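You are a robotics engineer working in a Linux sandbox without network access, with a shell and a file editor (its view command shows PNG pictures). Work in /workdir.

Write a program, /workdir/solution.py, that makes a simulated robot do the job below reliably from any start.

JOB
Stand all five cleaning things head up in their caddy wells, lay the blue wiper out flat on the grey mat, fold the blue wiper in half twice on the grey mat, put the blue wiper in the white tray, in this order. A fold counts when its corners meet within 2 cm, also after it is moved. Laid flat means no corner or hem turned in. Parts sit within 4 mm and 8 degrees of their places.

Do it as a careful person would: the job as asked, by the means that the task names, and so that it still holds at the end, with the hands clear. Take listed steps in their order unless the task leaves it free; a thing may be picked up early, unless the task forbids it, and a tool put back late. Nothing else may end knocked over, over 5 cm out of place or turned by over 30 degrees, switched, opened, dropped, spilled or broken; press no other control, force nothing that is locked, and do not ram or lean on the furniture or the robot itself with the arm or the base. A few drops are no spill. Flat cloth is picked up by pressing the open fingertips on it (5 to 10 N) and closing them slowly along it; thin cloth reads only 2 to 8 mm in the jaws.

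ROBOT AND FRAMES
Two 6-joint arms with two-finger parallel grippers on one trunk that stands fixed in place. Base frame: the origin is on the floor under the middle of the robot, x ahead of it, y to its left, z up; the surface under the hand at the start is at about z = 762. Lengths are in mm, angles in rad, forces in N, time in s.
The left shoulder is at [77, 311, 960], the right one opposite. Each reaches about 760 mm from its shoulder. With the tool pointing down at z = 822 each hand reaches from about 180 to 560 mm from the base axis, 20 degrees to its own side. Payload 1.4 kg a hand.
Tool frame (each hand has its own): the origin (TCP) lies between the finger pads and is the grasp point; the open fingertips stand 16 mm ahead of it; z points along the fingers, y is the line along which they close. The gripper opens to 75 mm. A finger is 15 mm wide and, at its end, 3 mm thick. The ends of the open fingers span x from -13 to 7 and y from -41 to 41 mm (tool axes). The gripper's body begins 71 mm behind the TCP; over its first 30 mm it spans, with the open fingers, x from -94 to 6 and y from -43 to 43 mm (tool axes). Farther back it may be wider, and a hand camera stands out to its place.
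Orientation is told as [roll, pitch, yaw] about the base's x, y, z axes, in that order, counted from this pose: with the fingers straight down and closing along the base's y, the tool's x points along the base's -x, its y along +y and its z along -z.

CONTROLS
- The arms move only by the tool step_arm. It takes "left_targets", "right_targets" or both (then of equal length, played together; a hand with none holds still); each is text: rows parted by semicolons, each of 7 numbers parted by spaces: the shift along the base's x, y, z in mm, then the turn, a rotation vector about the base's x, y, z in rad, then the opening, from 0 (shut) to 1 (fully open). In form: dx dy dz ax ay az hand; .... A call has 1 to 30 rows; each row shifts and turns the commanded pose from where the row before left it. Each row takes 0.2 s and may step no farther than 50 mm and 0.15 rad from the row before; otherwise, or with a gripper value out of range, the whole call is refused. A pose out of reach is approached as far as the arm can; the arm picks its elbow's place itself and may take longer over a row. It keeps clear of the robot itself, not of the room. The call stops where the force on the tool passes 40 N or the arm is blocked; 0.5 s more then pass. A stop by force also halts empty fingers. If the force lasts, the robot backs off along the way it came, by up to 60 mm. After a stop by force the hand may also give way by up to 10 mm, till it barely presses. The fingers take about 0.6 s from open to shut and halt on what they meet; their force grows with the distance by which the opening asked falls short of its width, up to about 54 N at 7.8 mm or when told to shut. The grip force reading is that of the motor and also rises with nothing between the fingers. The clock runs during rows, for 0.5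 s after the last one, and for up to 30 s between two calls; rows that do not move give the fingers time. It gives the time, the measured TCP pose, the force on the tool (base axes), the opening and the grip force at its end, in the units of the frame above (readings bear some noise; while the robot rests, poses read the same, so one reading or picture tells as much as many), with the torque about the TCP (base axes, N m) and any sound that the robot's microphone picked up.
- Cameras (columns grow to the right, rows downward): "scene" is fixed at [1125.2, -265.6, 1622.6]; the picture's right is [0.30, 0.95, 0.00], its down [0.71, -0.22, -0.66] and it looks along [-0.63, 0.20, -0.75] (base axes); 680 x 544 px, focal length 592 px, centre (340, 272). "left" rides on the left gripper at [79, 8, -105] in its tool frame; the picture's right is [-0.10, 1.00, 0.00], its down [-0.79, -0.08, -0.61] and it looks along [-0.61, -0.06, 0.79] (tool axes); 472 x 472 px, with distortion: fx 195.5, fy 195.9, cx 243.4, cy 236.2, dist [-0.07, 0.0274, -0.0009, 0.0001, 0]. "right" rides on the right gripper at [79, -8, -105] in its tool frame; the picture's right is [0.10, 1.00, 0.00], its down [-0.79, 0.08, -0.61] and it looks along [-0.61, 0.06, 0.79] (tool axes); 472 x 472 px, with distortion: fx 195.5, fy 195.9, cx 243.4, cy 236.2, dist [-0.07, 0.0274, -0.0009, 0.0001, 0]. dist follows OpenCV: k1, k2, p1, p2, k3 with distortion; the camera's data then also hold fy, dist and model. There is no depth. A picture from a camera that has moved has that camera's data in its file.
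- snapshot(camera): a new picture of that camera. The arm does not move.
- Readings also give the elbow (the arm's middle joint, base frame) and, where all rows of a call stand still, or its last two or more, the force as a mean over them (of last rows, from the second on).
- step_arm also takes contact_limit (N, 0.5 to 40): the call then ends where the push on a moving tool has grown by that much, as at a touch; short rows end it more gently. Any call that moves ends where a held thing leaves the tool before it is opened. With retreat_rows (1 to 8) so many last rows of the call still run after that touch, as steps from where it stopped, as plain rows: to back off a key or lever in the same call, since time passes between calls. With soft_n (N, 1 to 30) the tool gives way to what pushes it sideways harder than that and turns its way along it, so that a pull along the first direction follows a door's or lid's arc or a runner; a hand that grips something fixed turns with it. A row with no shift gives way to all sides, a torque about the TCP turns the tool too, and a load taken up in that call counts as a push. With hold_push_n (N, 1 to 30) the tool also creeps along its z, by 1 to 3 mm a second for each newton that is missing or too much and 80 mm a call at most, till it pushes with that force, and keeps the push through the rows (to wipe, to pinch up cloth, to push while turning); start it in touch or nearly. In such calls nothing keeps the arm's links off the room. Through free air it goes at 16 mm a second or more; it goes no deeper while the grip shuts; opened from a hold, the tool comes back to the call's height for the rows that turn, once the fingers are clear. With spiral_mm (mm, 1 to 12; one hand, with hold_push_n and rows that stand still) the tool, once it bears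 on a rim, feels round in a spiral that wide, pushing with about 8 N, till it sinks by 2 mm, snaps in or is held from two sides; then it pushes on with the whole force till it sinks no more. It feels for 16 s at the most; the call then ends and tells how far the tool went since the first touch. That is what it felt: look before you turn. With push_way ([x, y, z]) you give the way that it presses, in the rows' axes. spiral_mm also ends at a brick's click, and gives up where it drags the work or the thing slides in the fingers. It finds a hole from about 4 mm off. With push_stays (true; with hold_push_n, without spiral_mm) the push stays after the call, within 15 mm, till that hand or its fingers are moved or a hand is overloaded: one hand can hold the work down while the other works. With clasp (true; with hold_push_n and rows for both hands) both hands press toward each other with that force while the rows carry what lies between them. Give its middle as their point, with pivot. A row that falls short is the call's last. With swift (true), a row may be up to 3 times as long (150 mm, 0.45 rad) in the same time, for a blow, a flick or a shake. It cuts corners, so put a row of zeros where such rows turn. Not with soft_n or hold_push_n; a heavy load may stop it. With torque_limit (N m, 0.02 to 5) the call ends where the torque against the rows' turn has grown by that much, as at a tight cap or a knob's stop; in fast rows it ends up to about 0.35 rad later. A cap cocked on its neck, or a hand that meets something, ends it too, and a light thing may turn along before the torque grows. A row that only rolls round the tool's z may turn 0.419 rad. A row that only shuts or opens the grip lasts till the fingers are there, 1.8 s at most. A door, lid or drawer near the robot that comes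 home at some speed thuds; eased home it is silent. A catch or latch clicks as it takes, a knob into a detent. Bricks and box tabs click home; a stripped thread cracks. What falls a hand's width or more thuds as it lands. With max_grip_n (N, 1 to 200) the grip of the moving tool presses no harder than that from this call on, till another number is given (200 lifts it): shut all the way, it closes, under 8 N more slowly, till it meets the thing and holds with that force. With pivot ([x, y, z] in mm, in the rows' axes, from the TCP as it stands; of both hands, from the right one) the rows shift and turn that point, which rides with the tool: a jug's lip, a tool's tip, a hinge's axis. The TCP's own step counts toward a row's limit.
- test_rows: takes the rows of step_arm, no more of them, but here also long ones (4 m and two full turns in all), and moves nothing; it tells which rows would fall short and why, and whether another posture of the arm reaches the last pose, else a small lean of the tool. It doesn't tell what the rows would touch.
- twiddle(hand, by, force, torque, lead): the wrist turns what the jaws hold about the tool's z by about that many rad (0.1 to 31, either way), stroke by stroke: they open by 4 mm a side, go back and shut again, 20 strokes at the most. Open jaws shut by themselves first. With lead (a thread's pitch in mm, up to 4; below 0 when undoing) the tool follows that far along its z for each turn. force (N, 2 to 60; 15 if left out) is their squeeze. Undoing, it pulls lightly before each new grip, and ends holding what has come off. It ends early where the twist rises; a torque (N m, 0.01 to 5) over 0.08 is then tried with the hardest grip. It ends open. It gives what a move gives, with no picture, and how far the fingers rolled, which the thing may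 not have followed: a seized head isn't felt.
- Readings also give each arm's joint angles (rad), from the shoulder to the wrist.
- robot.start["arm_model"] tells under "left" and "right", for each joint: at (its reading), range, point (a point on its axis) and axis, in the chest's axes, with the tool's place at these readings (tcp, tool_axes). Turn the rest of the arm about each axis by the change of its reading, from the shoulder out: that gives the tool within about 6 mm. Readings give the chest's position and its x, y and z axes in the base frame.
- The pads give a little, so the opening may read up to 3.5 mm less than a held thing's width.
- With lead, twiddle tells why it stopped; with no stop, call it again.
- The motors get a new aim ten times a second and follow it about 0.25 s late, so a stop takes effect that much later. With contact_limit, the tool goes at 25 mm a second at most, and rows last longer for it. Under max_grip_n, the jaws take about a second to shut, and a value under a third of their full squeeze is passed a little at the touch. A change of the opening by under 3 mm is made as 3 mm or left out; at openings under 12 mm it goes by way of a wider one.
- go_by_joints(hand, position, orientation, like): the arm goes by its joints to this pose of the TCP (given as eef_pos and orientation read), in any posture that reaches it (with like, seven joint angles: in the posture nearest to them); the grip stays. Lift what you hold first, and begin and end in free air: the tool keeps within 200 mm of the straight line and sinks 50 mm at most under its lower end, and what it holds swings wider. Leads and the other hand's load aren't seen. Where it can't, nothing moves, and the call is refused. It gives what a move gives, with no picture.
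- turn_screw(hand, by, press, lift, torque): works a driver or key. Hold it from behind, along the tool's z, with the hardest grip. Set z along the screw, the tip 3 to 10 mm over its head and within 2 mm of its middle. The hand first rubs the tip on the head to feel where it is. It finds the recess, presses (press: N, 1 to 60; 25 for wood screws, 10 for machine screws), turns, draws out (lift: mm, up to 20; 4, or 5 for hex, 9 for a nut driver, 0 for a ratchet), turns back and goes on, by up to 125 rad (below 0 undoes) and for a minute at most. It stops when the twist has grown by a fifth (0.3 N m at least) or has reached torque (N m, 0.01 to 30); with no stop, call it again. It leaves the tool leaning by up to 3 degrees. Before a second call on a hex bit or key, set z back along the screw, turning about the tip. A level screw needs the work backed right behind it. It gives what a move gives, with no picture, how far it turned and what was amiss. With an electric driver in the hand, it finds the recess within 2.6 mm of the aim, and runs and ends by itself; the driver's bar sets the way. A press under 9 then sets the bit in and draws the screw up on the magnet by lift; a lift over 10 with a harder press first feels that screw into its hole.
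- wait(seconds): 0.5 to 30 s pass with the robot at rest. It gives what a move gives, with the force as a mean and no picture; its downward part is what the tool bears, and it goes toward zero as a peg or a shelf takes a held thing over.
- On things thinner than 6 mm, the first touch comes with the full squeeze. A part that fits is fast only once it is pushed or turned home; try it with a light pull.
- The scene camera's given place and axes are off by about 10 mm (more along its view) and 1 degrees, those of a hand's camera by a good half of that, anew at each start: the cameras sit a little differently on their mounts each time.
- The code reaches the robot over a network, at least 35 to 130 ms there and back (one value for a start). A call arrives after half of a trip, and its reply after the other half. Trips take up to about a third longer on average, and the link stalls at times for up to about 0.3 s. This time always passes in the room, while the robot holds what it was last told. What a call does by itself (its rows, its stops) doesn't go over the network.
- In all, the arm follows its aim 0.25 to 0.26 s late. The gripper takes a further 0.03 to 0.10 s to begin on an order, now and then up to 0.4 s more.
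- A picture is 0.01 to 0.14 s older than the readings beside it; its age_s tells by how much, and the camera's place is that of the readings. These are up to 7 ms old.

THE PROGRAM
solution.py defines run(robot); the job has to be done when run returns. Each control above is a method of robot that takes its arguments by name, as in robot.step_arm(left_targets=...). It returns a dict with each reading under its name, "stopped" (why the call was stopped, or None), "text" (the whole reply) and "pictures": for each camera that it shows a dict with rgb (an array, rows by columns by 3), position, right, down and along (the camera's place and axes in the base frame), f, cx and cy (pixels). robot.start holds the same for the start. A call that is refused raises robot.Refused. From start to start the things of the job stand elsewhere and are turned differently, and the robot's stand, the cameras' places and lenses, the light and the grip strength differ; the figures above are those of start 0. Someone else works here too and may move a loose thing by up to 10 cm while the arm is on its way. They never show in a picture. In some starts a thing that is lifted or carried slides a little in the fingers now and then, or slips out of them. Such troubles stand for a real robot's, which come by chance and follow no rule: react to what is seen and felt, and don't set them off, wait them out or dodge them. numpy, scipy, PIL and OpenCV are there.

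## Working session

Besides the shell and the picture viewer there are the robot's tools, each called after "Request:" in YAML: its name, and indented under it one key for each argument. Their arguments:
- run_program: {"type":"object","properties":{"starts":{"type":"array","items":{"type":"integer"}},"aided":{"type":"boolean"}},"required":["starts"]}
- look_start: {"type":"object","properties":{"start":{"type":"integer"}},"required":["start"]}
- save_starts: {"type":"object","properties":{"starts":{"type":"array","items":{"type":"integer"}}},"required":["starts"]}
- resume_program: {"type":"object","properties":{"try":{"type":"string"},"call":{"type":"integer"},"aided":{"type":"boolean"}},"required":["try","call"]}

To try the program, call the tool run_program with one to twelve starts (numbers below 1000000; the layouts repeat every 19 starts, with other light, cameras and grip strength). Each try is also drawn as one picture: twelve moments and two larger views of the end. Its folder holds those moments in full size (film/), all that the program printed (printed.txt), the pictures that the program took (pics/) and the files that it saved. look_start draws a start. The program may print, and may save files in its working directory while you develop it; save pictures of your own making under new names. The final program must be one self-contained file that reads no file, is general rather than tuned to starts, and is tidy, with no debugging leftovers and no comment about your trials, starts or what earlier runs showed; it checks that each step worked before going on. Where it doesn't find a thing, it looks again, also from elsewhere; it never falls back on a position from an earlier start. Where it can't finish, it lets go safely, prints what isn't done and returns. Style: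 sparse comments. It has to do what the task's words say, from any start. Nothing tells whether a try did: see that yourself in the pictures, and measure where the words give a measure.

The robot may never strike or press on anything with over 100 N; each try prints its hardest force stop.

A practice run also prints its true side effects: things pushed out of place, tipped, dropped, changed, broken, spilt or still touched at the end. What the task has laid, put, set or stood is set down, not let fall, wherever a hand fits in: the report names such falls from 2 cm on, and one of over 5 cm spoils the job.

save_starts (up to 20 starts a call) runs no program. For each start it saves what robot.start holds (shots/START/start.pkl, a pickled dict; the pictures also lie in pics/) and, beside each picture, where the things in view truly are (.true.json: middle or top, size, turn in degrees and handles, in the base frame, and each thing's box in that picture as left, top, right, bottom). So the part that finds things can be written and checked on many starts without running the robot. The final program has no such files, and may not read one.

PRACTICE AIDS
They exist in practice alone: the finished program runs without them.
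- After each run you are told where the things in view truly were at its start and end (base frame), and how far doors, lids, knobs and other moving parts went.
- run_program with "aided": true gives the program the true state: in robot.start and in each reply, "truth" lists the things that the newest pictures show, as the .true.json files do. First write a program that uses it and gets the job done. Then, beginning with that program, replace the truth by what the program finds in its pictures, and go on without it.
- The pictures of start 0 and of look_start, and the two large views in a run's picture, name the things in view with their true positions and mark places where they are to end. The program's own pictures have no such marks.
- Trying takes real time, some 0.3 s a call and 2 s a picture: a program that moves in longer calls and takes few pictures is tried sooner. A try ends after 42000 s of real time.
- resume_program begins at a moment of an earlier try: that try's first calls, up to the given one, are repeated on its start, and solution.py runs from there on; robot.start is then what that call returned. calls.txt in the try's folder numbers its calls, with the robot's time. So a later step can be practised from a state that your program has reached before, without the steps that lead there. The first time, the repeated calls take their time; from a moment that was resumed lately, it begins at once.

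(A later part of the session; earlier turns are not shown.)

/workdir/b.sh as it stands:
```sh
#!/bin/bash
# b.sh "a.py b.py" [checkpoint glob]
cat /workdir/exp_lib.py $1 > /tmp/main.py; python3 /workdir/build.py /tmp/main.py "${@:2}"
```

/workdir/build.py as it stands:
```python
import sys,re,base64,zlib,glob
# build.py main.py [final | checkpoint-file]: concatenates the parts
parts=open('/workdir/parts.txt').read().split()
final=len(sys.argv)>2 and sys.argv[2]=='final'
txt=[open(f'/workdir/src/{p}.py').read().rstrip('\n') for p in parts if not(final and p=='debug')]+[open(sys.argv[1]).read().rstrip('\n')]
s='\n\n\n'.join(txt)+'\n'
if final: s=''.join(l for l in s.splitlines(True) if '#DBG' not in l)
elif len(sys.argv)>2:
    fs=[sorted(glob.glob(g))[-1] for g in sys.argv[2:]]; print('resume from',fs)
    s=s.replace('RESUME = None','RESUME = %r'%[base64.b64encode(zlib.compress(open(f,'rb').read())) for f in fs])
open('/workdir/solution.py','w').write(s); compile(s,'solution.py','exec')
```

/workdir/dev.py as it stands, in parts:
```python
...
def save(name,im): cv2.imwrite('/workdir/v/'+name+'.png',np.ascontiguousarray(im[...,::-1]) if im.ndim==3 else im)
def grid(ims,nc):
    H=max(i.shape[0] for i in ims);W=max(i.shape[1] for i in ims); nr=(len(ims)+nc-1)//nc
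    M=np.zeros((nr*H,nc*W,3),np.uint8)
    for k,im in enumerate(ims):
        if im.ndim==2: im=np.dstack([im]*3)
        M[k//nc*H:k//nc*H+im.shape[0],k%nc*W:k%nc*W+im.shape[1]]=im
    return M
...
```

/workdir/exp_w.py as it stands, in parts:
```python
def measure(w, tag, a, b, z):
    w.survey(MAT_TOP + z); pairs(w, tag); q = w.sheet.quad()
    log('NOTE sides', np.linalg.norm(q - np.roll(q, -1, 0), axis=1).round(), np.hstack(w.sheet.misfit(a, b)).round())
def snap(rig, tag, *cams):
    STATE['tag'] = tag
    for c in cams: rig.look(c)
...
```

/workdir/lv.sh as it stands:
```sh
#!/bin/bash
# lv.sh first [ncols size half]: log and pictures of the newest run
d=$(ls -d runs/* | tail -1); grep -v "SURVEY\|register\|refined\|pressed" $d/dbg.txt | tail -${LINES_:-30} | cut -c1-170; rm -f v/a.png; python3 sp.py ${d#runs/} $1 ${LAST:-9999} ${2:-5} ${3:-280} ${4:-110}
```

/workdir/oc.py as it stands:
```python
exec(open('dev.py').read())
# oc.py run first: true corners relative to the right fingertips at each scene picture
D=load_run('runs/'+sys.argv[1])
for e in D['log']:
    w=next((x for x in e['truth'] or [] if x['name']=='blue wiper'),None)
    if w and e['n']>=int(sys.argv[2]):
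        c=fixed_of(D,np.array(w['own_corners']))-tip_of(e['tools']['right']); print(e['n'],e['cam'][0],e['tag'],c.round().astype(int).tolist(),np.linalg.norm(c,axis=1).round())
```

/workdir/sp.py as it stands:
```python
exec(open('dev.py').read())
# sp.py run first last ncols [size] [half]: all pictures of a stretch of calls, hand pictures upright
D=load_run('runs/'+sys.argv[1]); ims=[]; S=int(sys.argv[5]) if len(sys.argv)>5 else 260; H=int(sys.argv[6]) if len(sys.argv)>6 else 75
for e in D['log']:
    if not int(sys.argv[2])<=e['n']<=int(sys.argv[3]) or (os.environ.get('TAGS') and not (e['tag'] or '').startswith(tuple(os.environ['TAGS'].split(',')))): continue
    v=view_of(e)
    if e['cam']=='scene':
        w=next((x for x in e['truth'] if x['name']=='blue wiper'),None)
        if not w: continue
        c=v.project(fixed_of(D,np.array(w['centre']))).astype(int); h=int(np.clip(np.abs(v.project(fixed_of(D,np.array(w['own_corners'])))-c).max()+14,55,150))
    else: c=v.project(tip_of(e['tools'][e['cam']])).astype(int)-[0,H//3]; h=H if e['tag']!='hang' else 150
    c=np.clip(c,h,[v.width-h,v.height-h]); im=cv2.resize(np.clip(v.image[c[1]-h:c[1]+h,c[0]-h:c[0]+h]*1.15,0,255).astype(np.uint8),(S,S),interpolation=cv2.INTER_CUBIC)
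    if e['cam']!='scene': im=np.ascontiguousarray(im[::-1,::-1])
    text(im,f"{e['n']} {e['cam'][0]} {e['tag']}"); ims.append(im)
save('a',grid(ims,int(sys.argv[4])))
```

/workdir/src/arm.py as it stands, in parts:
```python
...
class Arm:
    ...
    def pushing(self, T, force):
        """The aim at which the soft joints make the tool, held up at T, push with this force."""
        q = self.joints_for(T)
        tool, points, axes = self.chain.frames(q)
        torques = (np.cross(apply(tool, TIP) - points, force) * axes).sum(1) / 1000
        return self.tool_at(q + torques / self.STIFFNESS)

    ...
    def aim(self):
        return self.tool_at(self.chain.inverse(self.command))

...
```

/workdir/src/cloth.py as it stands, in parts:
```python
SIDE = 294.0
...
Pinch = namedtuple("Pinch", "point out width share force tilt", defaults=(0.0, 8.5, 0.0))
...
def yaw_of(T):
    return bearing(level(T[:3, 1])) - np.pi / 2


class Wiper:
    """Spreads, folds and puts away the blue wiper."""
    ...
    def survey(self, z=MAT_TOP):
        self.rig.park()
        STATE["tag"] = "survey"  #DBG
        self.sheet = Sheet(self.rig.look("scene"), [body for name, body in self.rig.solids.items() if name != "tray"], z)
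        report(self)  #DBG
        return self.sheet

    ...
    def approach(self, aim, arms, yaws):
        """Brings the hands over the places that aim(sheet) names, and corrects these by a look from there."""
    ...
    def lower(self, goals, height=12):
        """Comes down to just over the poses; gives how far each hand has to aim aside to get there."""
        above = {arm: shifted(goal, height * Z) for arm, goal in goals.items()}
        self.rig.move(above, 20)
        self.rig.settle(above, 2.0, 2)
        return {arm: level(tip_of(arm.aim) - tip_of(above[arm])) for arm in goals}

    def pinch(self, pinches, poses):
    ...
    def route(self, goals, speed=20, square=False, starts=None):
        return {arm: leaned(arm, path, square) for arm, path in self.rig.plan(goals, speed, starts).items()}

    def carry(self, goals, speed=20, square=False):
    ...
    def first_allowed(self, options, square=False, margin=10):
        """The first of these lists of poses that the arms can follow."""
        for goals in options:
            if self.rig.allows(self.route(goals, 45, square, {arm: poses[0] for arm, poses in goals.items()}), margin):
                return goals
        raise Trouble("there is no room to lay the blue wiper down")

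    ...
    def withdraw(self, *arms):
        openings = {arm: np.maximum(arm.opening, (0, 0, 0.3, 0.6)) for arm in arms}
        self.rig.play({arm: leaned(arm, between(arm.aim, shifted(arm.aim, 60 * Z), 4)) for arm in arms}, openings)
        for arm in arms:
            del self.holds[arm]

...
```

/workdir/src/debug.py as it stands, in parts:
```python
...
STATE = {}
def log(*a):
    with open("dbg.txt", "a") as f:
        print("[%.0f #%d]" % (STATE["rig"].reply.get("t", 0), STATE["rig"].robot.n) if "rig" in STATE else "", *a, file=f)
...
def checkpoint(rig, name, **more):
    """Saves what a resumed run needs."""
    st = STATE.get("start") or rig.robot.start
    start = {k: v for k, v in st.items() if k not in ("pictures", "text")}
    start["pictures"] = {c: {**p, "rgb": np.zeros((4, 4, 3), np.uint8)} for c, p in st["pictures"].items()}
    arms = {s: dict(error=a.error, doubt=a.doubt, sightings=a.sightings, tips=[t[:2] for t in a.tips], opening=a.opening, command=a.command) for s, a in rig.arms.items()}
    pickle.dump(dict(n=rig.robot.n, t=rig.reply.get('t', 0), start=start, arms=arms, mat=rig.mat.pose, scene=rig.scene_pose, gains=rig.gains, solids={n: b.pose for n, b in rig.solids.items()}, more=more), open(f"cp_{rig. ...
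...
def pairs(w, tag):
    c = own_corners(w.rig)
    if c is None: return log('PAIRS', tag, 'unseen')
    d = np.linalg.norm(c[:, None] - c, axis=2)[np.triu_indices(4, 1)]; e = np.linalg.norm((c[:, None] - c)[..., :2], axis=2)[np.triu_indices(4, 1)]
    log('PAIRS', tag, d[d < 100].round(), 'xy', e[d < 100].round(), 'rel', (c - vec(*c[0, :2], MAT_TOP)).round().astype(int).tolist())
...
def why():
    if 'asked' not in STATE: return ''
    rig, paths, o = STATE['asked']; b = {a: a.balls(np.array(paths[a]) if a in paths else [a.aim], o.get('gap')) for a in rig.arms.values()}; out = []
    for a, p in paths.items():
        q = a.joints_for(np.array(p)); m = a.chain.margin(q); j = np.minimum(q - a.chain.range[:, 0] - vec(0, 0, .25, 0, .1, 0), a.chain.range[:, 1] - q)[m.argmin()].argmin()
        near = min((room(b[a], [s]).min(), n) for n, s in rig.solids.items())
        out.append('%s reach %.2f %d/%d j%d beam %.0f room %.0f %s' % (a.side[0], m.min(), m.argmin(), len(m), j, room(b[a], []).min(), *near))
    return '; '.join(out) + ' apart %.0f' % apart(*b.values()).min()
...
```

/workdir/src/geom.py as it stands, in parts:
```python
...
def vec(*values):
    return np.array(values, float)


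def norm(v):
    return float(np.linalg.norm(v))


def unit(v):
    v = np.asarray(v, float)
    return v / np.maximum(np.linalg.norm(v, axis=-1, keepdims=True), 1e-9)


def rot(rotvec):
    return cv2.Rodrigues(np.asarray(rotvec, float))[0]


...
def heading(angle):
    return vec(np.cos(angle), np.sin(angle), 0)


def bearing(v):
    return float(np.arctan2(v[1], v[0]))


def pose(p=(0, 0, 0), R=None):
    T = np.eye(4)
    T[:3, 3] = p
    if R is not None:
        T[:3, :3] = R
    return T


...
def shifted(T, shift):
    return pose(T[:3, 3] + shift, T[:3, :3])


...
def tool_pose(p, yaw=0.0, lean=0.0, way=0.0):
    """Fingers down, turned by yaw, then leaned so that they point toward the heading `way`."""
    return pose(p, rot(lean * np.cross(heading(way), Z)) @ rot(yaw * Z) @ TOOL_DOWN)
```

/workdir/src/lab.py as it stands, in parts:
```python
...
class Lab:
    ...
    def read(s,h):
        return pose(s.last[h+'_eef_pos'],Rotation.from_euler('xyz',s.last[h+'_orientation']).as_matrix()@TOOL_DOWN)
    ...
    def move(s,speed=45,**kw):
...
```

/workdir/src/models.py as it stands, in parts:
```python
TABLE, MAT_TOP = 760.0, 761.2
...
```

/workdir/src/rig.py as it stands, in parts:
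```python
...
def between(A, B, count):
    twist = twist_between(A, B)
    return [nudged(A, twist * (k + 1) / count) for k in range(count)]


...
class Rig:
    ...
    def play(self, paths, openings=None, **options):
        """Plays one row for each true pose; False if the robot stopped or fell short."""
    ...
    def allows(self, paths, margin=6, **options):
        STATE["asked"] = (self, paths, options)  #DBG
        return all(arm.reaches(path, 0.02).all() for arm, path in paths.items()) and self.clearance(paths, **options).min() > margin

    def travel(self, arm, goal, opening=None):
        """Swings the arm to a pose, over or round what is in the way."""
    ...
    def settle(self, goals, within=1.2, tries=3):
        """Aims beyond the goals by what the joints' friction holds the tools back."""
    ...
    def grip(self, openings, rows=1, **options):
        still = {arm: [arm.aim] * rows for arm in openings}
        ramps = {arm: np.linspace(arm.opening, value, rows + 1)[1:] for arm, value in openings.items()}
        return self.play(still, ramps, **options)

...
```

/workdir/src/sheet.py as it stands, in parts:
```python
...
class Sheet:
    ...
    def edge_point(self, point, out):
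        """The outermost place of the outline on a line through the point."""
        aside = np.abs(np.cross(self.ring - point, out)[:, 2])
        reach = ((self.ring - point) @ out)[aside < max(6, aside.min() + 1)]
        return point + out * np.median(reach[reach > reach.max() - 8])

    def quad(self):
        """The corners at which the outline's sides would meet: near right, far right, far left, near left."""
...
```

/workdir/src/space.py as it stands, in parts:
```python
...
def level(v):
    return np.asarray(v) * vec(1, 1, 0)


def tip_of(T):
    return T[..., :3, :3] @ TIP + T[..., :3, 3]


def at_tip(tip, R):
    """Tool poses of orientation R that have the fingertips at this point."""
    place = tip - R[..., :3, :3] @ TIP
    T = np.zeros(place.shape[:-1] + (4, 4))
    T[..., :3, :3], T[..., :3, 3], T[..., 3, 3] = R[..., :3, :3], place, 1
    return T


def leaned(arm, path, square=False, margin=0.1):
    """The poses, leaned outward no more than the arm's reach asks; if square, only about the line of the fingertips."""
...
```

View /workdir/v/a.png

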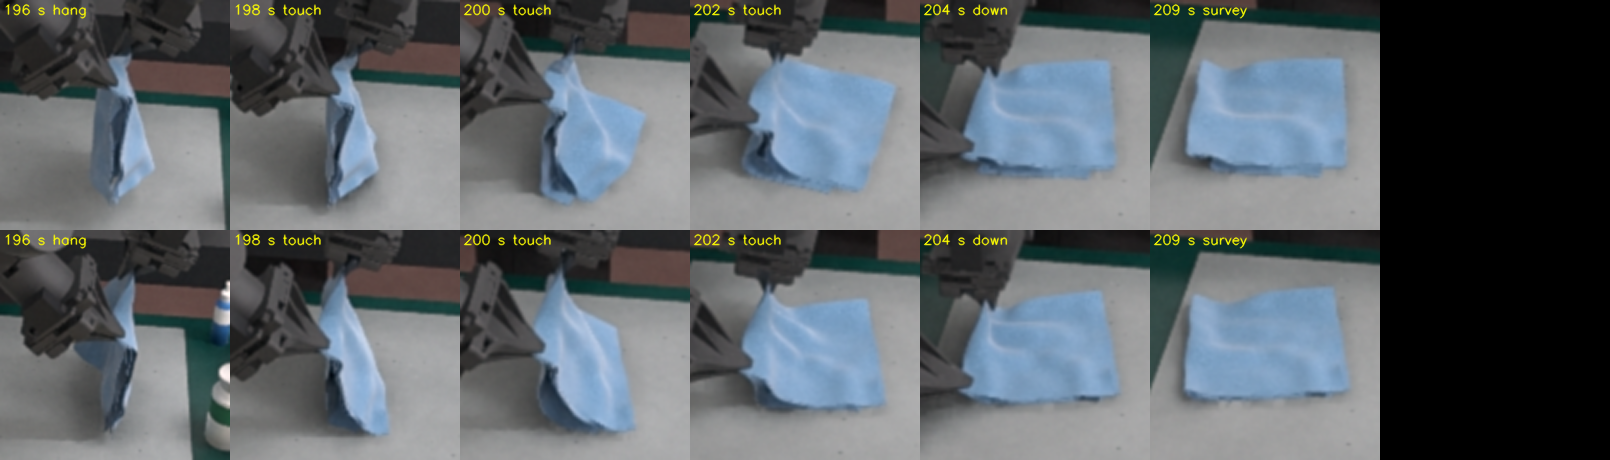

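```bash
cd /workdir
cat > exp_x.py <<'EOF'
def tilted(tip, tilt, axis=X, lean=0):
    return at_tip(tip, rot(tilt * axis) @ tool_pose((0, 0, 0), bearing(axis), lean, bearing(axis))[:3, :3])
def ripple(w, arm, aim, gather):
    rig = w.rig
    pinches, poses = w.approach(aim, [arm], {arm: -np.pi / 2}); pinch, (above, at, _) = pinches[arm], poses[arm]
    lag = w.lower({arm: at})[arm]; push = shifted(arm.pushing(at, -pinch.force * Z), lag)
    rig.move({arm: [shifted(at, lag), push]}, 8); snap(rig, 'pressed', arm.side)
    gaps = np.linspace(pinch.width, pinch.width - gather, 4)[1:]
    rig.play({arm: [shifted(push, 0.2 * Z * (k % 2 - 1)) for k in range(3)]}, {arm: gaps / 75}); snap(rig, 'tent', arm.side)
    rig.move({arm: [shifted(at, lag + 12 * Z), shifted(at, 50 * Z)]}, 12); snap(rig, 'left', arm.side)
    return pinch
def turn_page(w):
    rig, R = w.rig, w.right
    q = w.sheet.quad(); way = unit(q[2] + q[3] - q[0] - q[1]); axis = np.cross(way, Z)
    edge_of = lambda sheet: sheet.edge_point(q[1] - FROM * axis, -way)
    edge = ripple(w, R, lambda sheet: {R: Pinch(edge_of(sheet) + 14 * way, axis, 50, 0, 9)}, GATHER).point - 14 * way
    goal = w.sheet.edge_point(q[2] - FROM * axis, way)
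    def low(run, z, gap, tilt=TILT):
        T = tilted(edge + run * way + z * Z, tilt, axis, LEAN); return shifted(T, gap / 2 * T[:3, 1])
    rig.travel(R, low(-25, 50, 30), 30 / 75); snap(rig, 'left', 'scene')
    rig.move({R: low(-20, 10, 30)}, 15); rig.settle({R: low(-20, 10, 30)}, 1.5, 2); lag = level(tip_of(R.aim) - tip_of(low(-20, 10, 30))); lag -= way * (lag @ way)
    snap(rig, 'before', 'right')
    rig.move({R: [shifted(R.pushing(low(run, 2, 30), -2 * Z), lag) for run in (-16, -12, 12)]}, 6); snap(rig, 'under', 'right'); log('NOTE under', R.tip - tip_of(low(12, 2, 30)), R.force)
    rig.move({R: shifted(low(DEPTH, 10, 30), lag)}, 5); snap(rig, 'under', 'right'); log('NOTE under', R.tip - tip_of(low(DEPTH, 10, 30)), R.force)
    rig.play({R: between(R.aim, shifted(low(DEPTH + 5, 18, 0), lag), 5)}, {R: np.linspace(0.4, 0, 6)[1:]}); rig.grip({R: 0.0}); snap(rig, 'shut', 'right'); log('GAP', R.gap)
    w.holds[R] = None; checkpoint(rig, 'shut', edge=edge, goal=goal)
    return edge, goal
def carry_page(w, edge, goal):
    rig, R = w.rig, w.right
    span, way = norm(goal - edge), unit(goal - edge); axis = np.cross(way, Z)
    for steps in ARC:
        w.carry({R: [tilted(edge + (run % span) * way + z * Z, tilt, axis, LEAN) for run, z, tilt in steps]}, 15); snap(rig, 'arc', 'scene')
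    snap(rig, 'arc', 'right'); log('NOTE z axis', R.pose[:3, 2] * 10, R.tip - goal)
    rig.play({R: leaned(R, between(R.aim, shifted(R.aim, 20 * way + 10 * Z), 4))}, {R: np.linspace(0, 0.6, 5)[1:]}); snap(rig, 'opened', 'right')
    w.withdraw(R)
def main(rig):
    w = Wiper(rig); more = STATE['more']
    try:
        if 'edge' in more: w.holds = {w.right: None}; ends = more['edge'], more['goal']
        else:
            w.survey(MAT_TOP + 2); pairs(w, 'half'); ends = turn_page(w)
        carry_page(w, *ends)
    except Trouble as t: log('TROUBLE', t, why()); return
    measure(w, 'quarter', SIDE / 2, SIDE / 2, 4); checkpoint(rig, 'quarter')
FROM, GATHER, TILT, LEAN, DEPTH = 63, 14, 1.0, 0.5, 24
ARC = [[(50, 55, 0.8), (95, 90, 0.5)], [(150, 100, 0.2)], [(-85, 80, 0)], [(-40, 45, 0)]]
EOF
./b.sh "exp_w.py exp_x.py" runs/057_start7/cp_0159_half.pkl
```

```text
resume from ['runs/057_start7/cp_0159_half.pkl']
```

Request:
resume_program:
  try: "057_start7"
  call: 159
  aided: true

```text
start 7: the program ran to its end; ended at 303 s after 36 calls; force stops 0; side effects: none; picture: runs/082_start7/film.png
truly, at the start (base frame, mm): cleaning caddy middle [527.0, 471.0, 778.0], turned -147.0 degrees; alcohol dispenser middle [405.0, 338.0, 806.0], turned -57.0 degrees; swab tube middle [371.0, 465.0, 803.0], turned -90.0 degrees; flux pen middle [244.0, 432.0, 777.0], turned 0.0 degrees; board brush middle [288.0, 425.0, 776.0], turned -3.0 degrees; cleaning gel bottle middle [229.0, 342.0, 804.0], turned -93.0 degrees; blue wiper middle [313.0, -239.0, 779.0], its own corners [[264.0, -199.0, 761.0], [279.0, -318.0, 770.0], [318.0, -296.0, 789.0], [380.0, -165.0, 761.0]], 27% lying open; grey mat top [405.0, 100.0, 762.0], turned -90.0 degrees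; wiper tray top [618.0, -209.0, 764.0], turned -77.0 degrees; white tray middle [618.0, -209.0, 772.0], turned -77.0 degrees
truly, at the end (base frame, mm): cleaning caddy middle [527.0, 471.0, 778.0], turned -147.0 degrees; alcohol dispenser middle [405.0, 338.0, 806.0], turned -57.0 degrees; swab tube middle [371.0, 465.0, 803.0], turned -90.0 degrees; flux pen middle [244.0, 432.0, 777.0], turned 0.0 degrees; board brush middle [288.0, 425.0, 776.0], turned -3.0 degrees; cleaning gel bottle middle [229.0, 342.0, 804.0], turned -93.0 degrees; blue wiper middle [398.0, 109.0, 765.0], its own corners [[466.0, 177.0, 765.0], [466.0, 178.0, 766.0], [466.0, 180.0, 775.0], [467.0, 171.0, 773.0]], 26% lying open; grey mat top [405.0, 100.0, 762.0], turned -90.0 degrees; wiper tray top [618.0, -209.0, 764.0], turned -77.0 degrees
```

```bash
cd /workdir; TAGS=tent,left,before,under,shut,arc,opened,survey ./lv.sh 163 7 230 90; python3 oc.py 082_start7 163 | tail -9
```

```text
[261 #160] PAIRS half [4. 7.] xy [4. 6.] rel [[0, 0, 3], [1, -4, 3], [9, -288, 3], [3, -290, 0]]
[282 #176] NOTE under [  4.6 -10.1   1.5] [-0.5 -5.   3.2]
[283 #178] NOTE under [ 0.5 -4.8 -3.1] [0.6 0.1 0.5]
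[286 #181] GAP 2.2
[295 #190] NOTE z axis [ 4.8  0.1 -8.8] [  3.2 -40.8  46.7]
[303 #195] PAIRS quarter [ 1. 10. 10.  9. 10.  9.] xy [1. 3. 6. 2. 7. 9.] rel [[0, 0, 4], [0, 1, 5], [0, 3, 14], [1, -6, 12]]
[303 #195] NOTE sides [149. 145. 145. 149.] [2. 3. 3. 4. 5. 3.]
178 r under [[55, 264, -17], [56, 260, -16], [54, -22, -20], [49, -25, -20]] [270. 267.  62.  59.]
181 r shut [[54, 263, -17], [55, 259, -17], [44, -19, -20], [36, -18, -20]] [269. 265.  52.  45.]
183 s arc [[58, 197, -86], [59, 193, -85], [45, -26, -16], [39, -25, -16]] [223. 219.  54.  49.]
185 s arc [[57, 141, -100], [58, 137, -99], [47, -27, -7], [45, -21, -11]] [182. 179.  55.  51.]
187 s arc [[58, 86, -81], [59, 82, -80], [52, -22, -2], [48, -19, -11]] [131. 129.  56.  53.]
189 s arc [[57, 42, -44], [58, 38, -44], [51, -23, 0], [47, -21, -6]] [83. 82. 56. 51.]
190 r arc [[57, 42, -44], [58, 38, -44], [51, -23, 0], [47, -21, -5]] [83. 82. 56. 51.]
192 r opened [[60, 23, -51], [60, 24, -50], [60, 26, -41], [61, 17, -43]] [82. 82. 77. 76.]
195 s survey [[188, 628, -230], [188, 629, -229], [188, 631, -220], [189, 622, -222]] [695. 695. 694. 687.]
```

View /workdir/v/a.png

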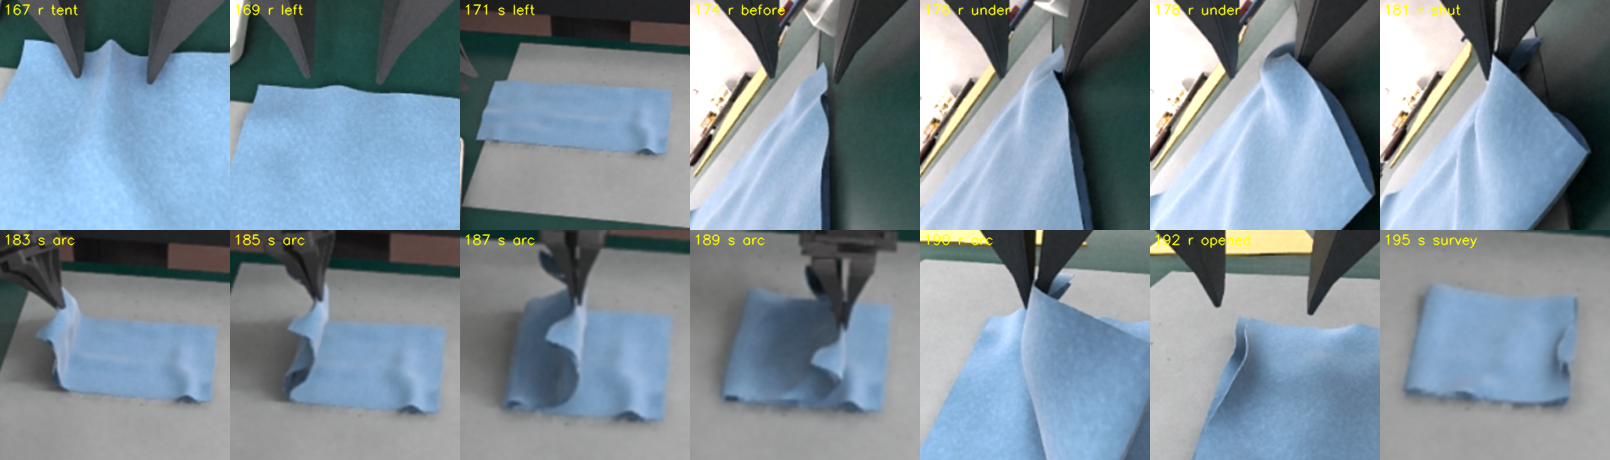

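```bash
cd /workdir
python3 - <<'EOF'
s=open('exp_x.py').read()
s=s.replace("def turn_page(w):","def turn_page(w, FROM=63):").replace("checkpoint(rig, 'shut', edge=edge, goal=goal)","checkpoint(rig, 'shut', edge=edge, goal=goal, FROM=FROM)").replace("FROM, GATHER, TILT, LEAN, DEPTH = 63, ","GATHER, TILT, LEAN, DEPTH = ")
open('exp_x.py','w').write(s)
EOF
cat > exp_y.py <<'EOF'
def turn_packet(w, angle, shift):
    rig, R = w.rig, w.right
    middle = w.sheet.middle
    for yaw, lean in itertools.product((0.6, 0.9, 0.3, 1.2), (0, 0.2, 0.4, 0.6)):
        path = np.array([at_tip(middle + k * shift, tool_pose((0, 0, 0), yaw + k * angle, lean, yaw + k * angle)[:3, :3]) for k in np.linspace(0, 1, 16)])
        if rig.allows({R: [*path, shifted(path[0], 50 * Z), shifted(path[-1], 50 * Z)]}, gap=75): break
    log('NOTE turn', yaw, lean)
    rig.travel(R, shifted(path[0], 50 * Z), 1.0)
    pushes = [R.pushing(T, -4 * Z) for T in path]
    rig.play({R: [*between(R.aim, path[0], 5), pushes[0], *pushes, pushes[-1]]}); snap(rig, 'turned', 'right'); log('NOTE force', R.force, R.tip - tip_of(path[-1]), yaw_of(R.pose) - yaw_of(path[-1]))
    here = R.pose
    rig.move({R: [here, shifted(here, 50 * Z)]}, 15)
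def into_tray(w, FROM):
    rig, R = w.rig, w.right
    tray = rig.solids['tray'].pose; floor = vec(*tray[:2, 3], TABLE + 4); axis = unit(level(np.cross(R.aim[:3, 1], Z)))
    rise = [tilted(R.tip + run * np.cross(Z, axis) + z * Z, TILT, axis, LEAN) for run, z in ((10, 50), (60, 150))]
    def lay(turn, nearer):
        way = heading(bearing(floor - R.chain.base) + 0.5 + turn); axis = np.cross(way, Z); end = floor + (SIDE / 4 - FROM) * axis - (SIDE / 4 - 20) * way - nearer * unit(level(floor - R.chain.base))
        return {R: [R.aim, *rise] + [tilted(end + back * way + z * Z, tilt, axis, LEAN) for back, z, tilt in ((115, 175, 1), (115, 130, 1), (60, 90, 1), (20, 45, 0.85), (0, 16, 0.7))]}
    path = w.first_allowed((lay(turn, nearer) for nearer in (0, 12, 24) for turn in (0, 0.2, -0.2, 0.4, -0.4)), False, 2)[R]
    for a, b in ((1, 3), (3, 5), (5, 6), (6, 7), (7, 8)):
        w.carry({R: path[a:b]}, 15); snap(rig, 'arc', 'scene')
    rig.play({R: between(R.aim, shifted(R.aim, 12 * R.aim[:3, 1]), 3)}, {R: np.linspace(0, 0.32, 4)[1:]}); snap(rig, 'opened', 'right')
    rig.play(w.route({R: shifted(R.aim, -45 * R.aim[:3, 2])}, 10)); w.withdraw(R)
def main(rig):
    w = Wiper(rig); more = STATE['more']
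    try:
        if 'edge' in more: w.holds = {w.right: None}
        else:
            w.survey(MAT_TOP + 4); pairs(w, 'quarter'); turn_packet(w, -1.4, vec(0, -60, 0))
            measure(w, 'turned', SIDE / 2, SIDE / 2, 4); checkpoint(rig, 'turned'); turn_page(w, 42)
        into_tray(w, 42)
    except Trouble as t: log('TROUBLE', t, why()); return
    measure(w, 'tray', SIDE / 2, SIDE / 2, 7)
EOF
./b.sh "exp_w.py exp_x.py exp_y.py" runs/082_start7/cp_0195_quarter.pkl
```

```text
resume from ['runs/082_start7/cp_0195_quarter.pkl']
```

Request:
resume_program:
  try: "082_start7"
  call: 195
  aided: true

```text
start 7: the program ran to its end; ended at 320 s after 7 calls; force stops 0; side effects: none; picture: runs/083_start7/film.png
truly, at the start (base frame, mm): cleaning caddy middle [527.0, 471.0, 778.0], turned -147.0 degrees; alcohol dispenser middle [405.0, 338.0, 806.0], turned -57.0 degrees; swab tube middle [371.0, 465.0, 803.0], turned -90.0 degrees; flux pen middle [244.0, 432.0, 777.0], turned 0.0 degrees; board brush middle [288.0, 425.0, 776.0], turned -3.0 degrees; cleaning gel bottle middle [229.0, 342.0, 804.0], turned -93.0 degrees; blue wiper middle [313.0, -239.0, 779.0], its own corners [[264.0, -199.0, 761.0], [279.0, -318.0, 770.0], [318.0, -296.0, 789.0], [380.0, -165.0, 761.0]], 27% lying open; grey mat top [405.0, 100.0, 762.0], turned -90.0 degrees; wiper tray top [618.0, -209.0, 764.0], turned -77.0 degrees; white tray middle [618.0, -209.0, 772.0], turned -77.0 degrees
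truly, at the end (base frame, mm): cleaning caddy middle [527.0, 471.0, 778.0], turned -147.0 degrees; alcohol dispenser middle [405.0, 338.0, 806.0], turned -57.0 degrees; swab tube middle [371.0, 465.0, 803.0], turned -90.0 degrees; flux pen middle [244.0, 432.0, 777.0], turned 0.0 degrees; board brush middle [288.0, 425.0, 776.0], turned -3.0 degrees; cleaning gel bottle middle [229.0, 342.0, 804.0], turned -93.0 degrees; blue wiper middle [382.0, 72.0, 765.0], its own corners [[478.0, 85.0, 765.0], [478.0, 86.0, 766.0], [479.0, 88.0, 773.0], [476.0, 78.0, 771.0]], 27% lying open; grey mat top [405.0, 100.0, 762.0], turned -90.0 degrees; wiper tray top [618.0, -209.0, 764.0], turned -77.0 degrees
```

```bash
cd /workdir; TAGS=turned,tent,left,before,under,shut,arc,opened,survey ./lv.sh 197 8 200 90; python3 oc.py 083_start7 163 | tail -9
```

```text
[303 #196] PAIRS quarter [ 1. 10. 10.  9. 10.  9.] xy [1. 3. 6. 2. 7. 9.] rel [[0, 0, 4], [0, 1, 5], [0, 3, 14], [1, -6, 12]]
[303 #196] NOTE turn 0.6 0.2
[314 #199] NOTE force [3.4 3.4 5.7] [7.1 7.2 5.3] 0.006341762374828086
[320 #202] PAIRS turned [ 1.  9.  9.  7. 10. 11.] xy [ 1.  3.  7.  2.  8. 10.] rel [[0, 0, 4], [0, 1, 5], [1, 3, 12], [-2, -7, 10]]
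[320 #202] NOTE sides [148. 144. 145. 152.] [5. 2. 3. 2. 5. 6.]
[320 #202] TROUBLE the hands can't get at the blue wiper r reach 0.27 16/17 j3 beam 155 room 140 alcohol dispenser apart 276
196 s survey [[188, 628, -230], [188, 629, -229], [188, 631, -220], [189, 622, -222]] [694. 695. 694. 687.]
199 r turned [[74, 32, -1], [74, 33, 0], [75, 35, 7], [72, 25, 5]] [81. 82. 84. 77.]
202 s survey [[199, 534, -228], [199, 535, -227], [200, 537, -220], [197, 527, -222]] [614. 615. 614. 605.]
```

View /workdir/v/a.png

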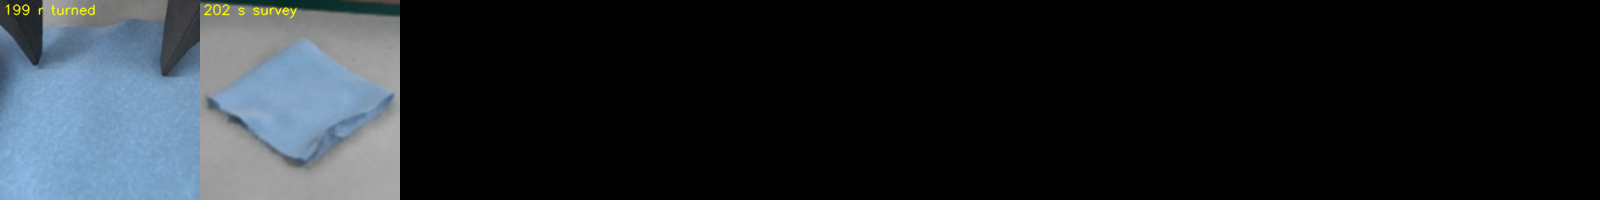

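```bash
cd /workdir; python3 - <<'EOF'
s=open('exp_y.py').read()
s=s.replace("50 * Z), 1.0)\n    pushes = [R.pushing(T, -4 * Z)","50 * Z), 0.8)\n    pushes = [R.pushing(T, -8 * Z)")
open('exp_y.py','w').write(s)
EOF
./b.sh "exp_w.py exp_x.py exp_y.py" runs/082_start7/cp_0195_quarter.pkl
```

```text
resume from ['runs/082_start7/cp_0195_quarter.pkl']
```

Request:
resume_program:
  try: "082_start7"
  call: 195
  aided: true

```text
start 7: the program ran to its end; ended at 320 s after 7 calls; force stops 0; side effects: none; picture: runs/084_start7/film.png
truly, at the start (base frame, mm): cleaning caddy middle [527.0, 471.0, 778.0], turned -147.0 degrees; alcohol dispenser middle [405.0, 338.0, 806.0], turned -57.0 degrees; swab tube middle [371.0, 465.0, 803.0], turned -90.0 degrees; flux pen middle [244.0, 432.0, 777.0], turned 0.0 degrees; board brush middle [288.0, 425.0, 776.0], turned -3.0 degrees; cleaning gel bottle middle [229.0, 342.0, 804.0], turned -93.0 degrees; blue wiper middle [313.0, -239.0, 779.0], its own corners [[264.0, -199.0, 761.0], [279.0, -318.0, 770.0], [318.0, -296.0, 789.0], [380.0, -165.0, 761.0]], 27% lying open; grey mat top [405.0, 100.0, 762.0], turned -90.0 degrees; wiper tray top [618.0, -209.0, 764.0], turned -77.0 degrees; white tray middle [618.0, -209.0, 772.0], turned -77.0 degrees
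truly, at the end (base frame, mm): cleaning caddy middle [527.0, 471.0, 778.0], turned -147.0 degrees; alcohol dispenser middle [405.0, 338.0, 806.0], turned -57.0 degrees; swab tube middle [371.0, 465.0, 803.0], turned -90.0 degrees; flux pen middle [244.0, 432.0, 777.0], turned 0.0 degrees; board brush middle [288.0, 425.0, 776.0], turned -3.0 degrees; cleaning gel bottle middle [229.0, 342.0, 804.0], turned -93.0 degrees; blue wiper middle [383.0, 77.0, 765.0], its own corners [[472.0, 115.0, 765.0], [471.0, 116.0, 766.0], [472.0, 118.0, 773.0], [472.0, 106.0, 771.0]], 27% lying open; grey mat top [405.0, 100.0, 762.0], turned -90.0 degrees; wiper tray top [618.0, -209.0, 764.0], turned -77.0 degrees
```

```bash
cd /workdir; TAGS=turned,tent,left,before,under,shut,arc,opened,survey ./lv.sh 197 8 200 90; python3 oc.py 084_start7 163 | tail -9
```

```text
[303 #196] PAIRS quarter [ 1. 10. 10.  9. 10.  9.] xy [1. 3. 6. 2. 7. 9.] rel [[0, 0, 4], [0, 1, 5], [0, 3, 14], [1, -6, 12]]
[303 #196] NOTE turn 0.6 0.2
[314 #199] NOTE force [2.  3.1 9. ] [ 9.9 12.4  4.6] 0.0017306026754970727
[320 #202] PAIRS turned [ 2.  9. 11.  7. 11. 12.] xy [ 1.  3.  9.  2. 10. 12.] rel [[0, 0, 4], [-1, 1, 5], [0, 3, 12], [0, -9, 10]]
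[320 #202] NOTE sides [148. 144. 143. 150.] [4. 2. 3. 4. 5. 5.]
[320 #202] TROUBLE the hands can't get at the blue wiper r reach 0.27 17/18 j3 beam 155 room 140 alcohol dispenser apart 274
196 s survey [[188, 628, -230], [188, 629, -229], [188, 631, -220], [189, 622, -222]] [694. 695. 694. 687.]
199 r turned [[65, 57, -1], [64, 58, 0], [65, 60, 7], [65, 48, 5]] [87. 87. 89. 81.]
202 s survey [[191, 565, -229], [190, 566, -228], [191, 568, -221], [191, 556, -223]] [639. 640. 639. 629.]
```

View /workdir/v/a.png

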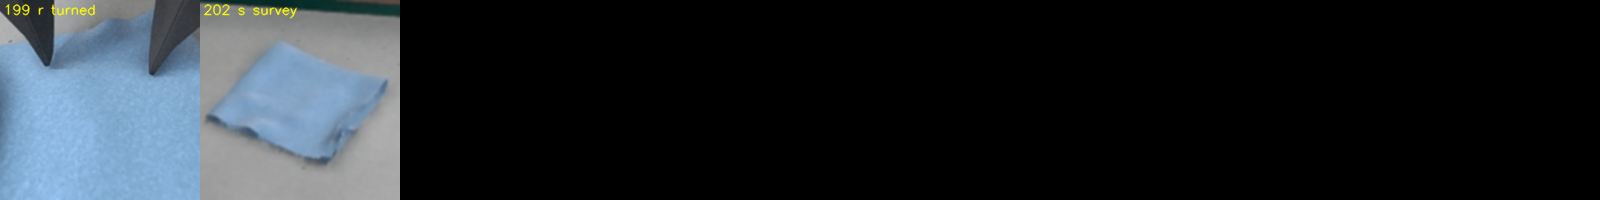

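```bash
cd /workdir; python3 - <<'EOF'
s=open('exp_y.py').read()
s=s.replace("50 * Z), 0.8)\n","50 * Z), 1.0)\n").replace("vec(0, -60, 0)","vec(0, 0, 0)").replace("middle = w.sheet.middle","middle = w.sheet.middle + 4 * Z")
open('exp_y.py','w').write(s)
EOF
./b.sh "exp_w.py exp_x.py exp_y.py" runs/082_start7/cp_0195_quarter.pkl
```

```text
resume from ['runs/082_start7/cp_0195_quarter.pkl']
```

Request:
resume_program:
  try: "082_start7"
  call: 195
  aided: true

```text
start 7: the program ran to its end; ended at 321 s after 7 calls; force stops 0; side effects: none; picture: runs/085_start7/film.png
truly, at the start (base frame, mm): cleaning caddy middle [527.0, 471.0, 778.0], turned -147.0 degrees; alcohol dispenser middle [405.0, 338.0, 806.0], turned -57.0 degrees; swab tube middle [371.0, 465.0, 803.0], turned -90.0 degrees; flux pen middle [244.0, 432.0, 777.0], turned 0.0 degrees; board brush middle [288.0, 425.0, 776.0], turned -3.0 degrees; cleaning gel bottle middle [229.0, 342.0, 804.0], turned -93.0 degrees; blue wiper middle [313.0, -239.0, 779.0], its own corners [[264.0, -199.0, 761.0], [279.0, -318.0, 770.0], [318.0, -296.0, 789.0], [380.0, -165.0, 761.0]], 27% lying open; grey mat top [405.0, 100.0, 762.0], turned -90.0 degrees; wiper tray top [618.0, -209.0, 764.0], turned -77.0 degrees; white tray middle [618.0, -209.0, 772.0], turned -77.0 degrees
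truly, at the end (base frame, mm): cleaning caddy middle [527.0, 471.0, 778.0], turned -147.0 degrees; alcohol dispenser middle [405.0, 338.0, 806.0], turned -57.0 degrees; swab tube middle [371.0, 465.0, 803.0], turned -90.0 degrees; flux pen middle [244.0, 432.0, 777.0], turned 0.0 degrees; board brush middle [288.0, 425.0, 776.0], turned -3.0 degrees; cleaning gel bottle middle [229.0, 342.0, 804.0], turned -93.0 degrees; blue wiper middle [397.0, 109.0, 765.0], its own corners [[494.0, 92.0, 765.0], [495.0, 93.0, 766.0], [497.0, 94.0, 772.0], [467.0, 66.0, 768.0]], 27% lying open; grey mat top [405.0, 100.0, 762.0], turned -90.0 degrees; wiper tray top [618.0, -209.0, 764.0], turned -77.0 degrees
```

```bash
cd /workdir; TAGS=turned,tent,left,before,under,shut,arc,opened,survey ./lv.sh 197 8 200 90; python3 oc.py 085_start7 163 | tail -9
```

```text
[303 #196] PAIRS quarter [ 1. 10. 10.  9. 10.  9.] xy [1. 3. 6. 2. 7. 9.] rel [[0, 0, 4], [0, 1, 5], [0, 3, 14], [1, -6, 12]]
[303 #196] NOTE turn 0.9 0.4
[314 #199] NOTE force [-2.  -1.3  7.1] [-13.4   2.1  -0.3] 0.017391967373579398
[321 #202] PAIRS turned [ 2.  8. 38.  6. 39. 41.] xy [ 1.  4. 37.  2. 39. 41.] rel [[0, 0, 4], [1, 1, 5], [3, 2, 11], [-27, -26, 7]]
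[321 #202] NOTE sides [157. 142. 147. 149.] [10.  5. 12.  4.  6.  1.]
[321 #202] TROUBLE the hands can't get at the blue wiper r reach 0.17 0/20 j3 beam 110 room 110 alcohol dispenser apart 214
196 s survey [[188, 628, -230], [188, 629, -229], [188, 631, -220], [189, 622, -222]] [694. 695. 694. 687.]
199 r turned [[111, -14, 0], [112, -14, 1], [114, -13, 7], [83, -43, 4]] [112. 113. 115.  93.]
202 s survey [[216, 541, -228], [217, 542, -227], [219, 543, -221], [189, 514, -225]] [625. 626. 626. 593.]
```

View /workdir/v/a.png

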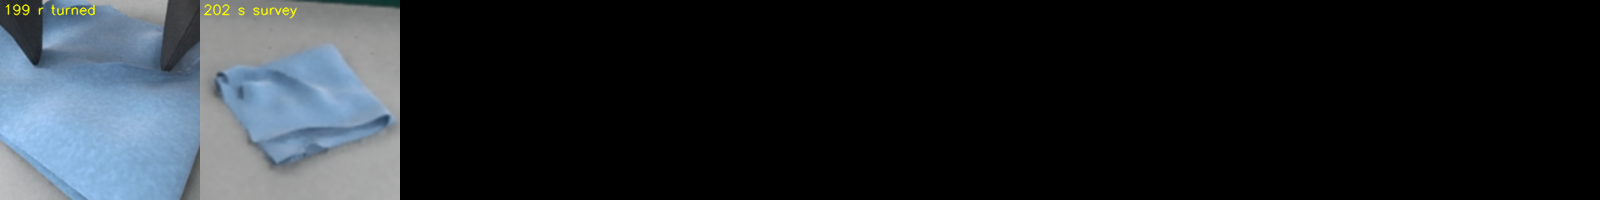

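```bash
cd /workdir; cat fake.py; cat src/models.py; cat > lay_all.py <<'EOF'
exec(open('dev.py').read())
import json
ims=[]
for n in range(19):
    T=json.load(open(f'shots/{n}/pics/000_scene.true.json'))['things'] if os.path.exists(f'shots/{n}/pics/000_scene.true.json') else json.load(open(glob.glob(f'shots/{n}/**/*scene.true.json',recursive=True)[0]))['things']
    im=np.full((230,330,3),255,np.uint8); P=lambda p:(int(165-p[1]/4),int(235-p[0]/4))
    for t in T:
        c=np.array(t.get('centre') or t.get('top')); s=t.get('size') or [10,10]; R=rot(np.radians(t.get('yaw',0))*Z)
        if t.get('tilt',0)>45: s=[s[0],s[2]]
        col={'blue wiper':(0,0,255),'grey mat':(120,120,120),'white tray':(255,0,0),'cleaning caddy':(0,150,0)}.get(t['name'],(200,120,0))
        cv2.polylines(im,[np.array([P(c+R@vec(a*s[0]/2,b*s[1]/2,0)) for a,b in((1,1),(1,-1),(-1,-1),(-1,1))])],True,col,1)
    for y in(-300,300): cv2.circle(im,P((60,y)),120,(200,200,200),1); cv2.circle(im,P((60,y)),170,(220,220,220),1)
    cv2.putText(im,str(n),(4,16),0,.5,(0,0,0)); ims.append(im)
save('a',grid(ims,5))
EOF
python3 lay_all.py
```

```text
exec(open('dev.py').read())
class Fake:
    """kinematic stand-in"""
    class Refused(Exception): pass
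    def __init__(s,start):
        s.start=start; s.n=0; s.truth=None; s.t=0; s.state={k:v for k,v in start.items() if k.startswith(('left','right'))}
        s.T={a:pose(start[a+'_eef_pos'],Rotation.from_euler('xyz',start[a+'_orientation']).as_matrix()@TOOL_DOWN) for a in SIDES}; s.gap={a:75 for a in SIDES}; s.taut=None
    def reply(s):
        s.n+=1; r=dict(s.state,stopped=None,t=s.t)
        T=dict(s.T)
        if max(s.gap.values())<3 and s.taut:
            d=T['left'][:3,3]-T['right'][:3,3]; e=max(0,norm(d)-s.taut)*unit(d)/2; T={'left':shifted(T['left'],-e),'right':shifted(T['right'],e)}
        for a in SIDES:
            r[a+'_eef_pos']=T[a][:3,3]; r[a+'_orientation']=Rotation.from_matrix(T[a][:3,:3]@TOOL_DOWN).as_euler('xyz'); r[a+'_finger_gap']=s.gap[a]
        return r
    def step_arm(s,**k):
        for a in SIDES:
            if a+'_targets' in k:
                rows=[np.array(r.split(),float) for r in k[a+'_targets'].split(';')]
                for r in rows:
                    assert norm(r[:3])<=50 and norm(r[3:6])<=0.15 and 0<=r[6]<=1
                    s.T[a]=nudged(s.T[a],r[:6]); s.gap[a]=max(2,75*r[6])
        s.t+=0.2*len(rows)+0.5; return s.reply()
    def wait(s,seconds): return s.reply()
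    def snapshot(s,camera):
        p=s.start['pictures'][camera]; return dict(pictures={camera:{**p,'rgb':np.zeros((8,8,3),np.uint8)}})
def log(*a): print(*a)
def record(*a): pass
def checkpoint(*a,**k): pass
def judge(*a): pass
def report(*a): pass
def fake_rig(cp):
    D=pickle.load(open(cp,'rb')); f=Fake(D['start']); rig=Rig(f); rig.mat,rig.scene_pose,rig.gains=Body(MAT,D['mat']),D['scene'],D['gains']
    rig.solids={n:Body({**SHAPES,'caddy':CADDY,'tray':TRAY}[n],T) for n,T in D['solids'].items()}
    for s,a in rig.arms.items(): a.__dict__.update(D['arms'][s]); f.T[s]=a.command
    rig.note(f.reply()); return rig,D
def logged_sheet(run,n):
    return Sheet(view_of(next(e for e in load_run(run)['log'] if e['n']==n)))
Sheet.refine=lambda *a:None
Rig.learn=lambda *a:None
def poly(pts):
    S=Sheet.__new__(Sheet); S.z=MAT_TOP
    m=np.zeros(S.GRID.shape[:2],np.uint8); cv2.fillPoly(m,[np.int32((np.array(pts)[:,:2]-S.GRID[0,0,:2])[:,::-1]/S.CELL)],1); S.blue=np.float32(m); S.trace(); return S
def rect(c,a,b): return poly([c+vec(i*a/2,j*b/2,0) for i,j in ((1,1),(1,-1),(-1,-1),(-1,1))])
def layout_rig(n,stowed=True):
    start=pickle.load(open(f'shots/{n}/start.pkl','rb')); T={}
    for f in glob.glob(f'shots/{n}/pics/*.true.json'): T.update(tdict(json.load(open(f))['things']))
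    f=Fake(start); rig=Rig(f); rig.note(f.reply()); rig.T=T
    rig.mat=Body(MAT,pose(vec(*T['grey mat']['top'][:2],MAT_TOP))); t=T['wiper tray']
    rig.solids['tray']=Body(TRAY,pose(vec(*t['top'][:2],TABLE),rot(np.radians(t['yaw'])*Z)))
    C=rig.solids['caddy']=Body(CADDY,truth_pose(T['cleaning caddy']))
    for k,sh in SHAPES.items(): rig.solids[k]=Body(sh,C.pose@pose((WELLS[k][0],0,4)) if stowed else truth_pose(T[k]))
    return rig
TABLE, MAT_TOP = 760.0, 761.2
MAT_HALF = vec(195.3, 200.3)
CADDY_HALF, CADDY_TOP = (106.0, 29.0), 34.2
# Each well's place along the caddy and its half size.
WELLS = {"alcohol dispenser": (-76.0, 22.5), "swab tube": (-24.0, 15.5), "flux pen": (14.0, 7.9),
         "board brush": (48.0, (10.7, 6.7)), "gel bottle": (86.0, 11.7)}
SHAPES = {
    "alcohol dispenser": Shape([(0, 34.7, 22.2, 22.2, "white"), (34.7, 60.3, 22, 22, "green"),
                                (60.3, 64, 22.2, 22.2, "white"), (64, 72, 22.2, 15, "white"),
                                (72, 86, 14, 14, None), (86, 92, 15, 18, None)]),
    "swab tube": Shape([(0, 35, 15, 15, "frosted"), (35, 67.8, 15.2, 15.2, "orange"), (67.8, 71, 15, 15, None),
                        (71, 85, 15.5, 15.5, "orange")]),
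    "flux pen": Shape([(0.5, 88.3, 7.5, 7.5, "yellow"), (88.3, 119, 7.5, 6.7, "black")]),
    "board brush": Shape([(0, 98, (10, 5), (10, 5), "black"), (98, 109.5, (10, 5), (10, 5), None),
                          (109.5, 128, (9.3, 5), (9.3, 5), "bristle")]),
    "gel bottle": Shape([(0, 32.7, 11, 11, "blue"), (32.7, 54.9, 11.3, 11.3, "white"), (54.9, 62.7, 11, 8.3, "blue"),
                         (62.7, 73.2, 6.7, 6.7, "white"), (73.2, 88, 3, 2, None)]),
}


def mat_shape():
    shape = Shape([(-2, 0, MAT_HALF, MAT_HALF, None)], step=9, beside="table")
    shape.add_rim(shape.ring(MAT_HALF, 0), "mat")
    return shape


def caddy_shape():
    shape = Shape([(0, CADDY_TOP, CADDY_HALF, CADDY_HALF, None)], step=4)
    shape.add_rim(shape.ring(CADDY_HALF, CADDY_TOP), "slate")
    for place, half in WELLS.values():
        shape.add_rim(Shape([(0, 1, half, half, None)]).ring(half, CADDY_TOP) + place * X, "slate", hole=True)
    return shape


MAT, CADDY = mat_shape(), caddy_shape()
TRAY = Shape([(0, 25, (109, 109), (110, 110), "tray")], step=8, hollow=Shape([(-50, 80, (102, 102), (102, 102), None)]))
BEAM = Body(Shape([(0, 62, (160, 434), (160, 434), None)]), pose((0, 0, 794)))
```

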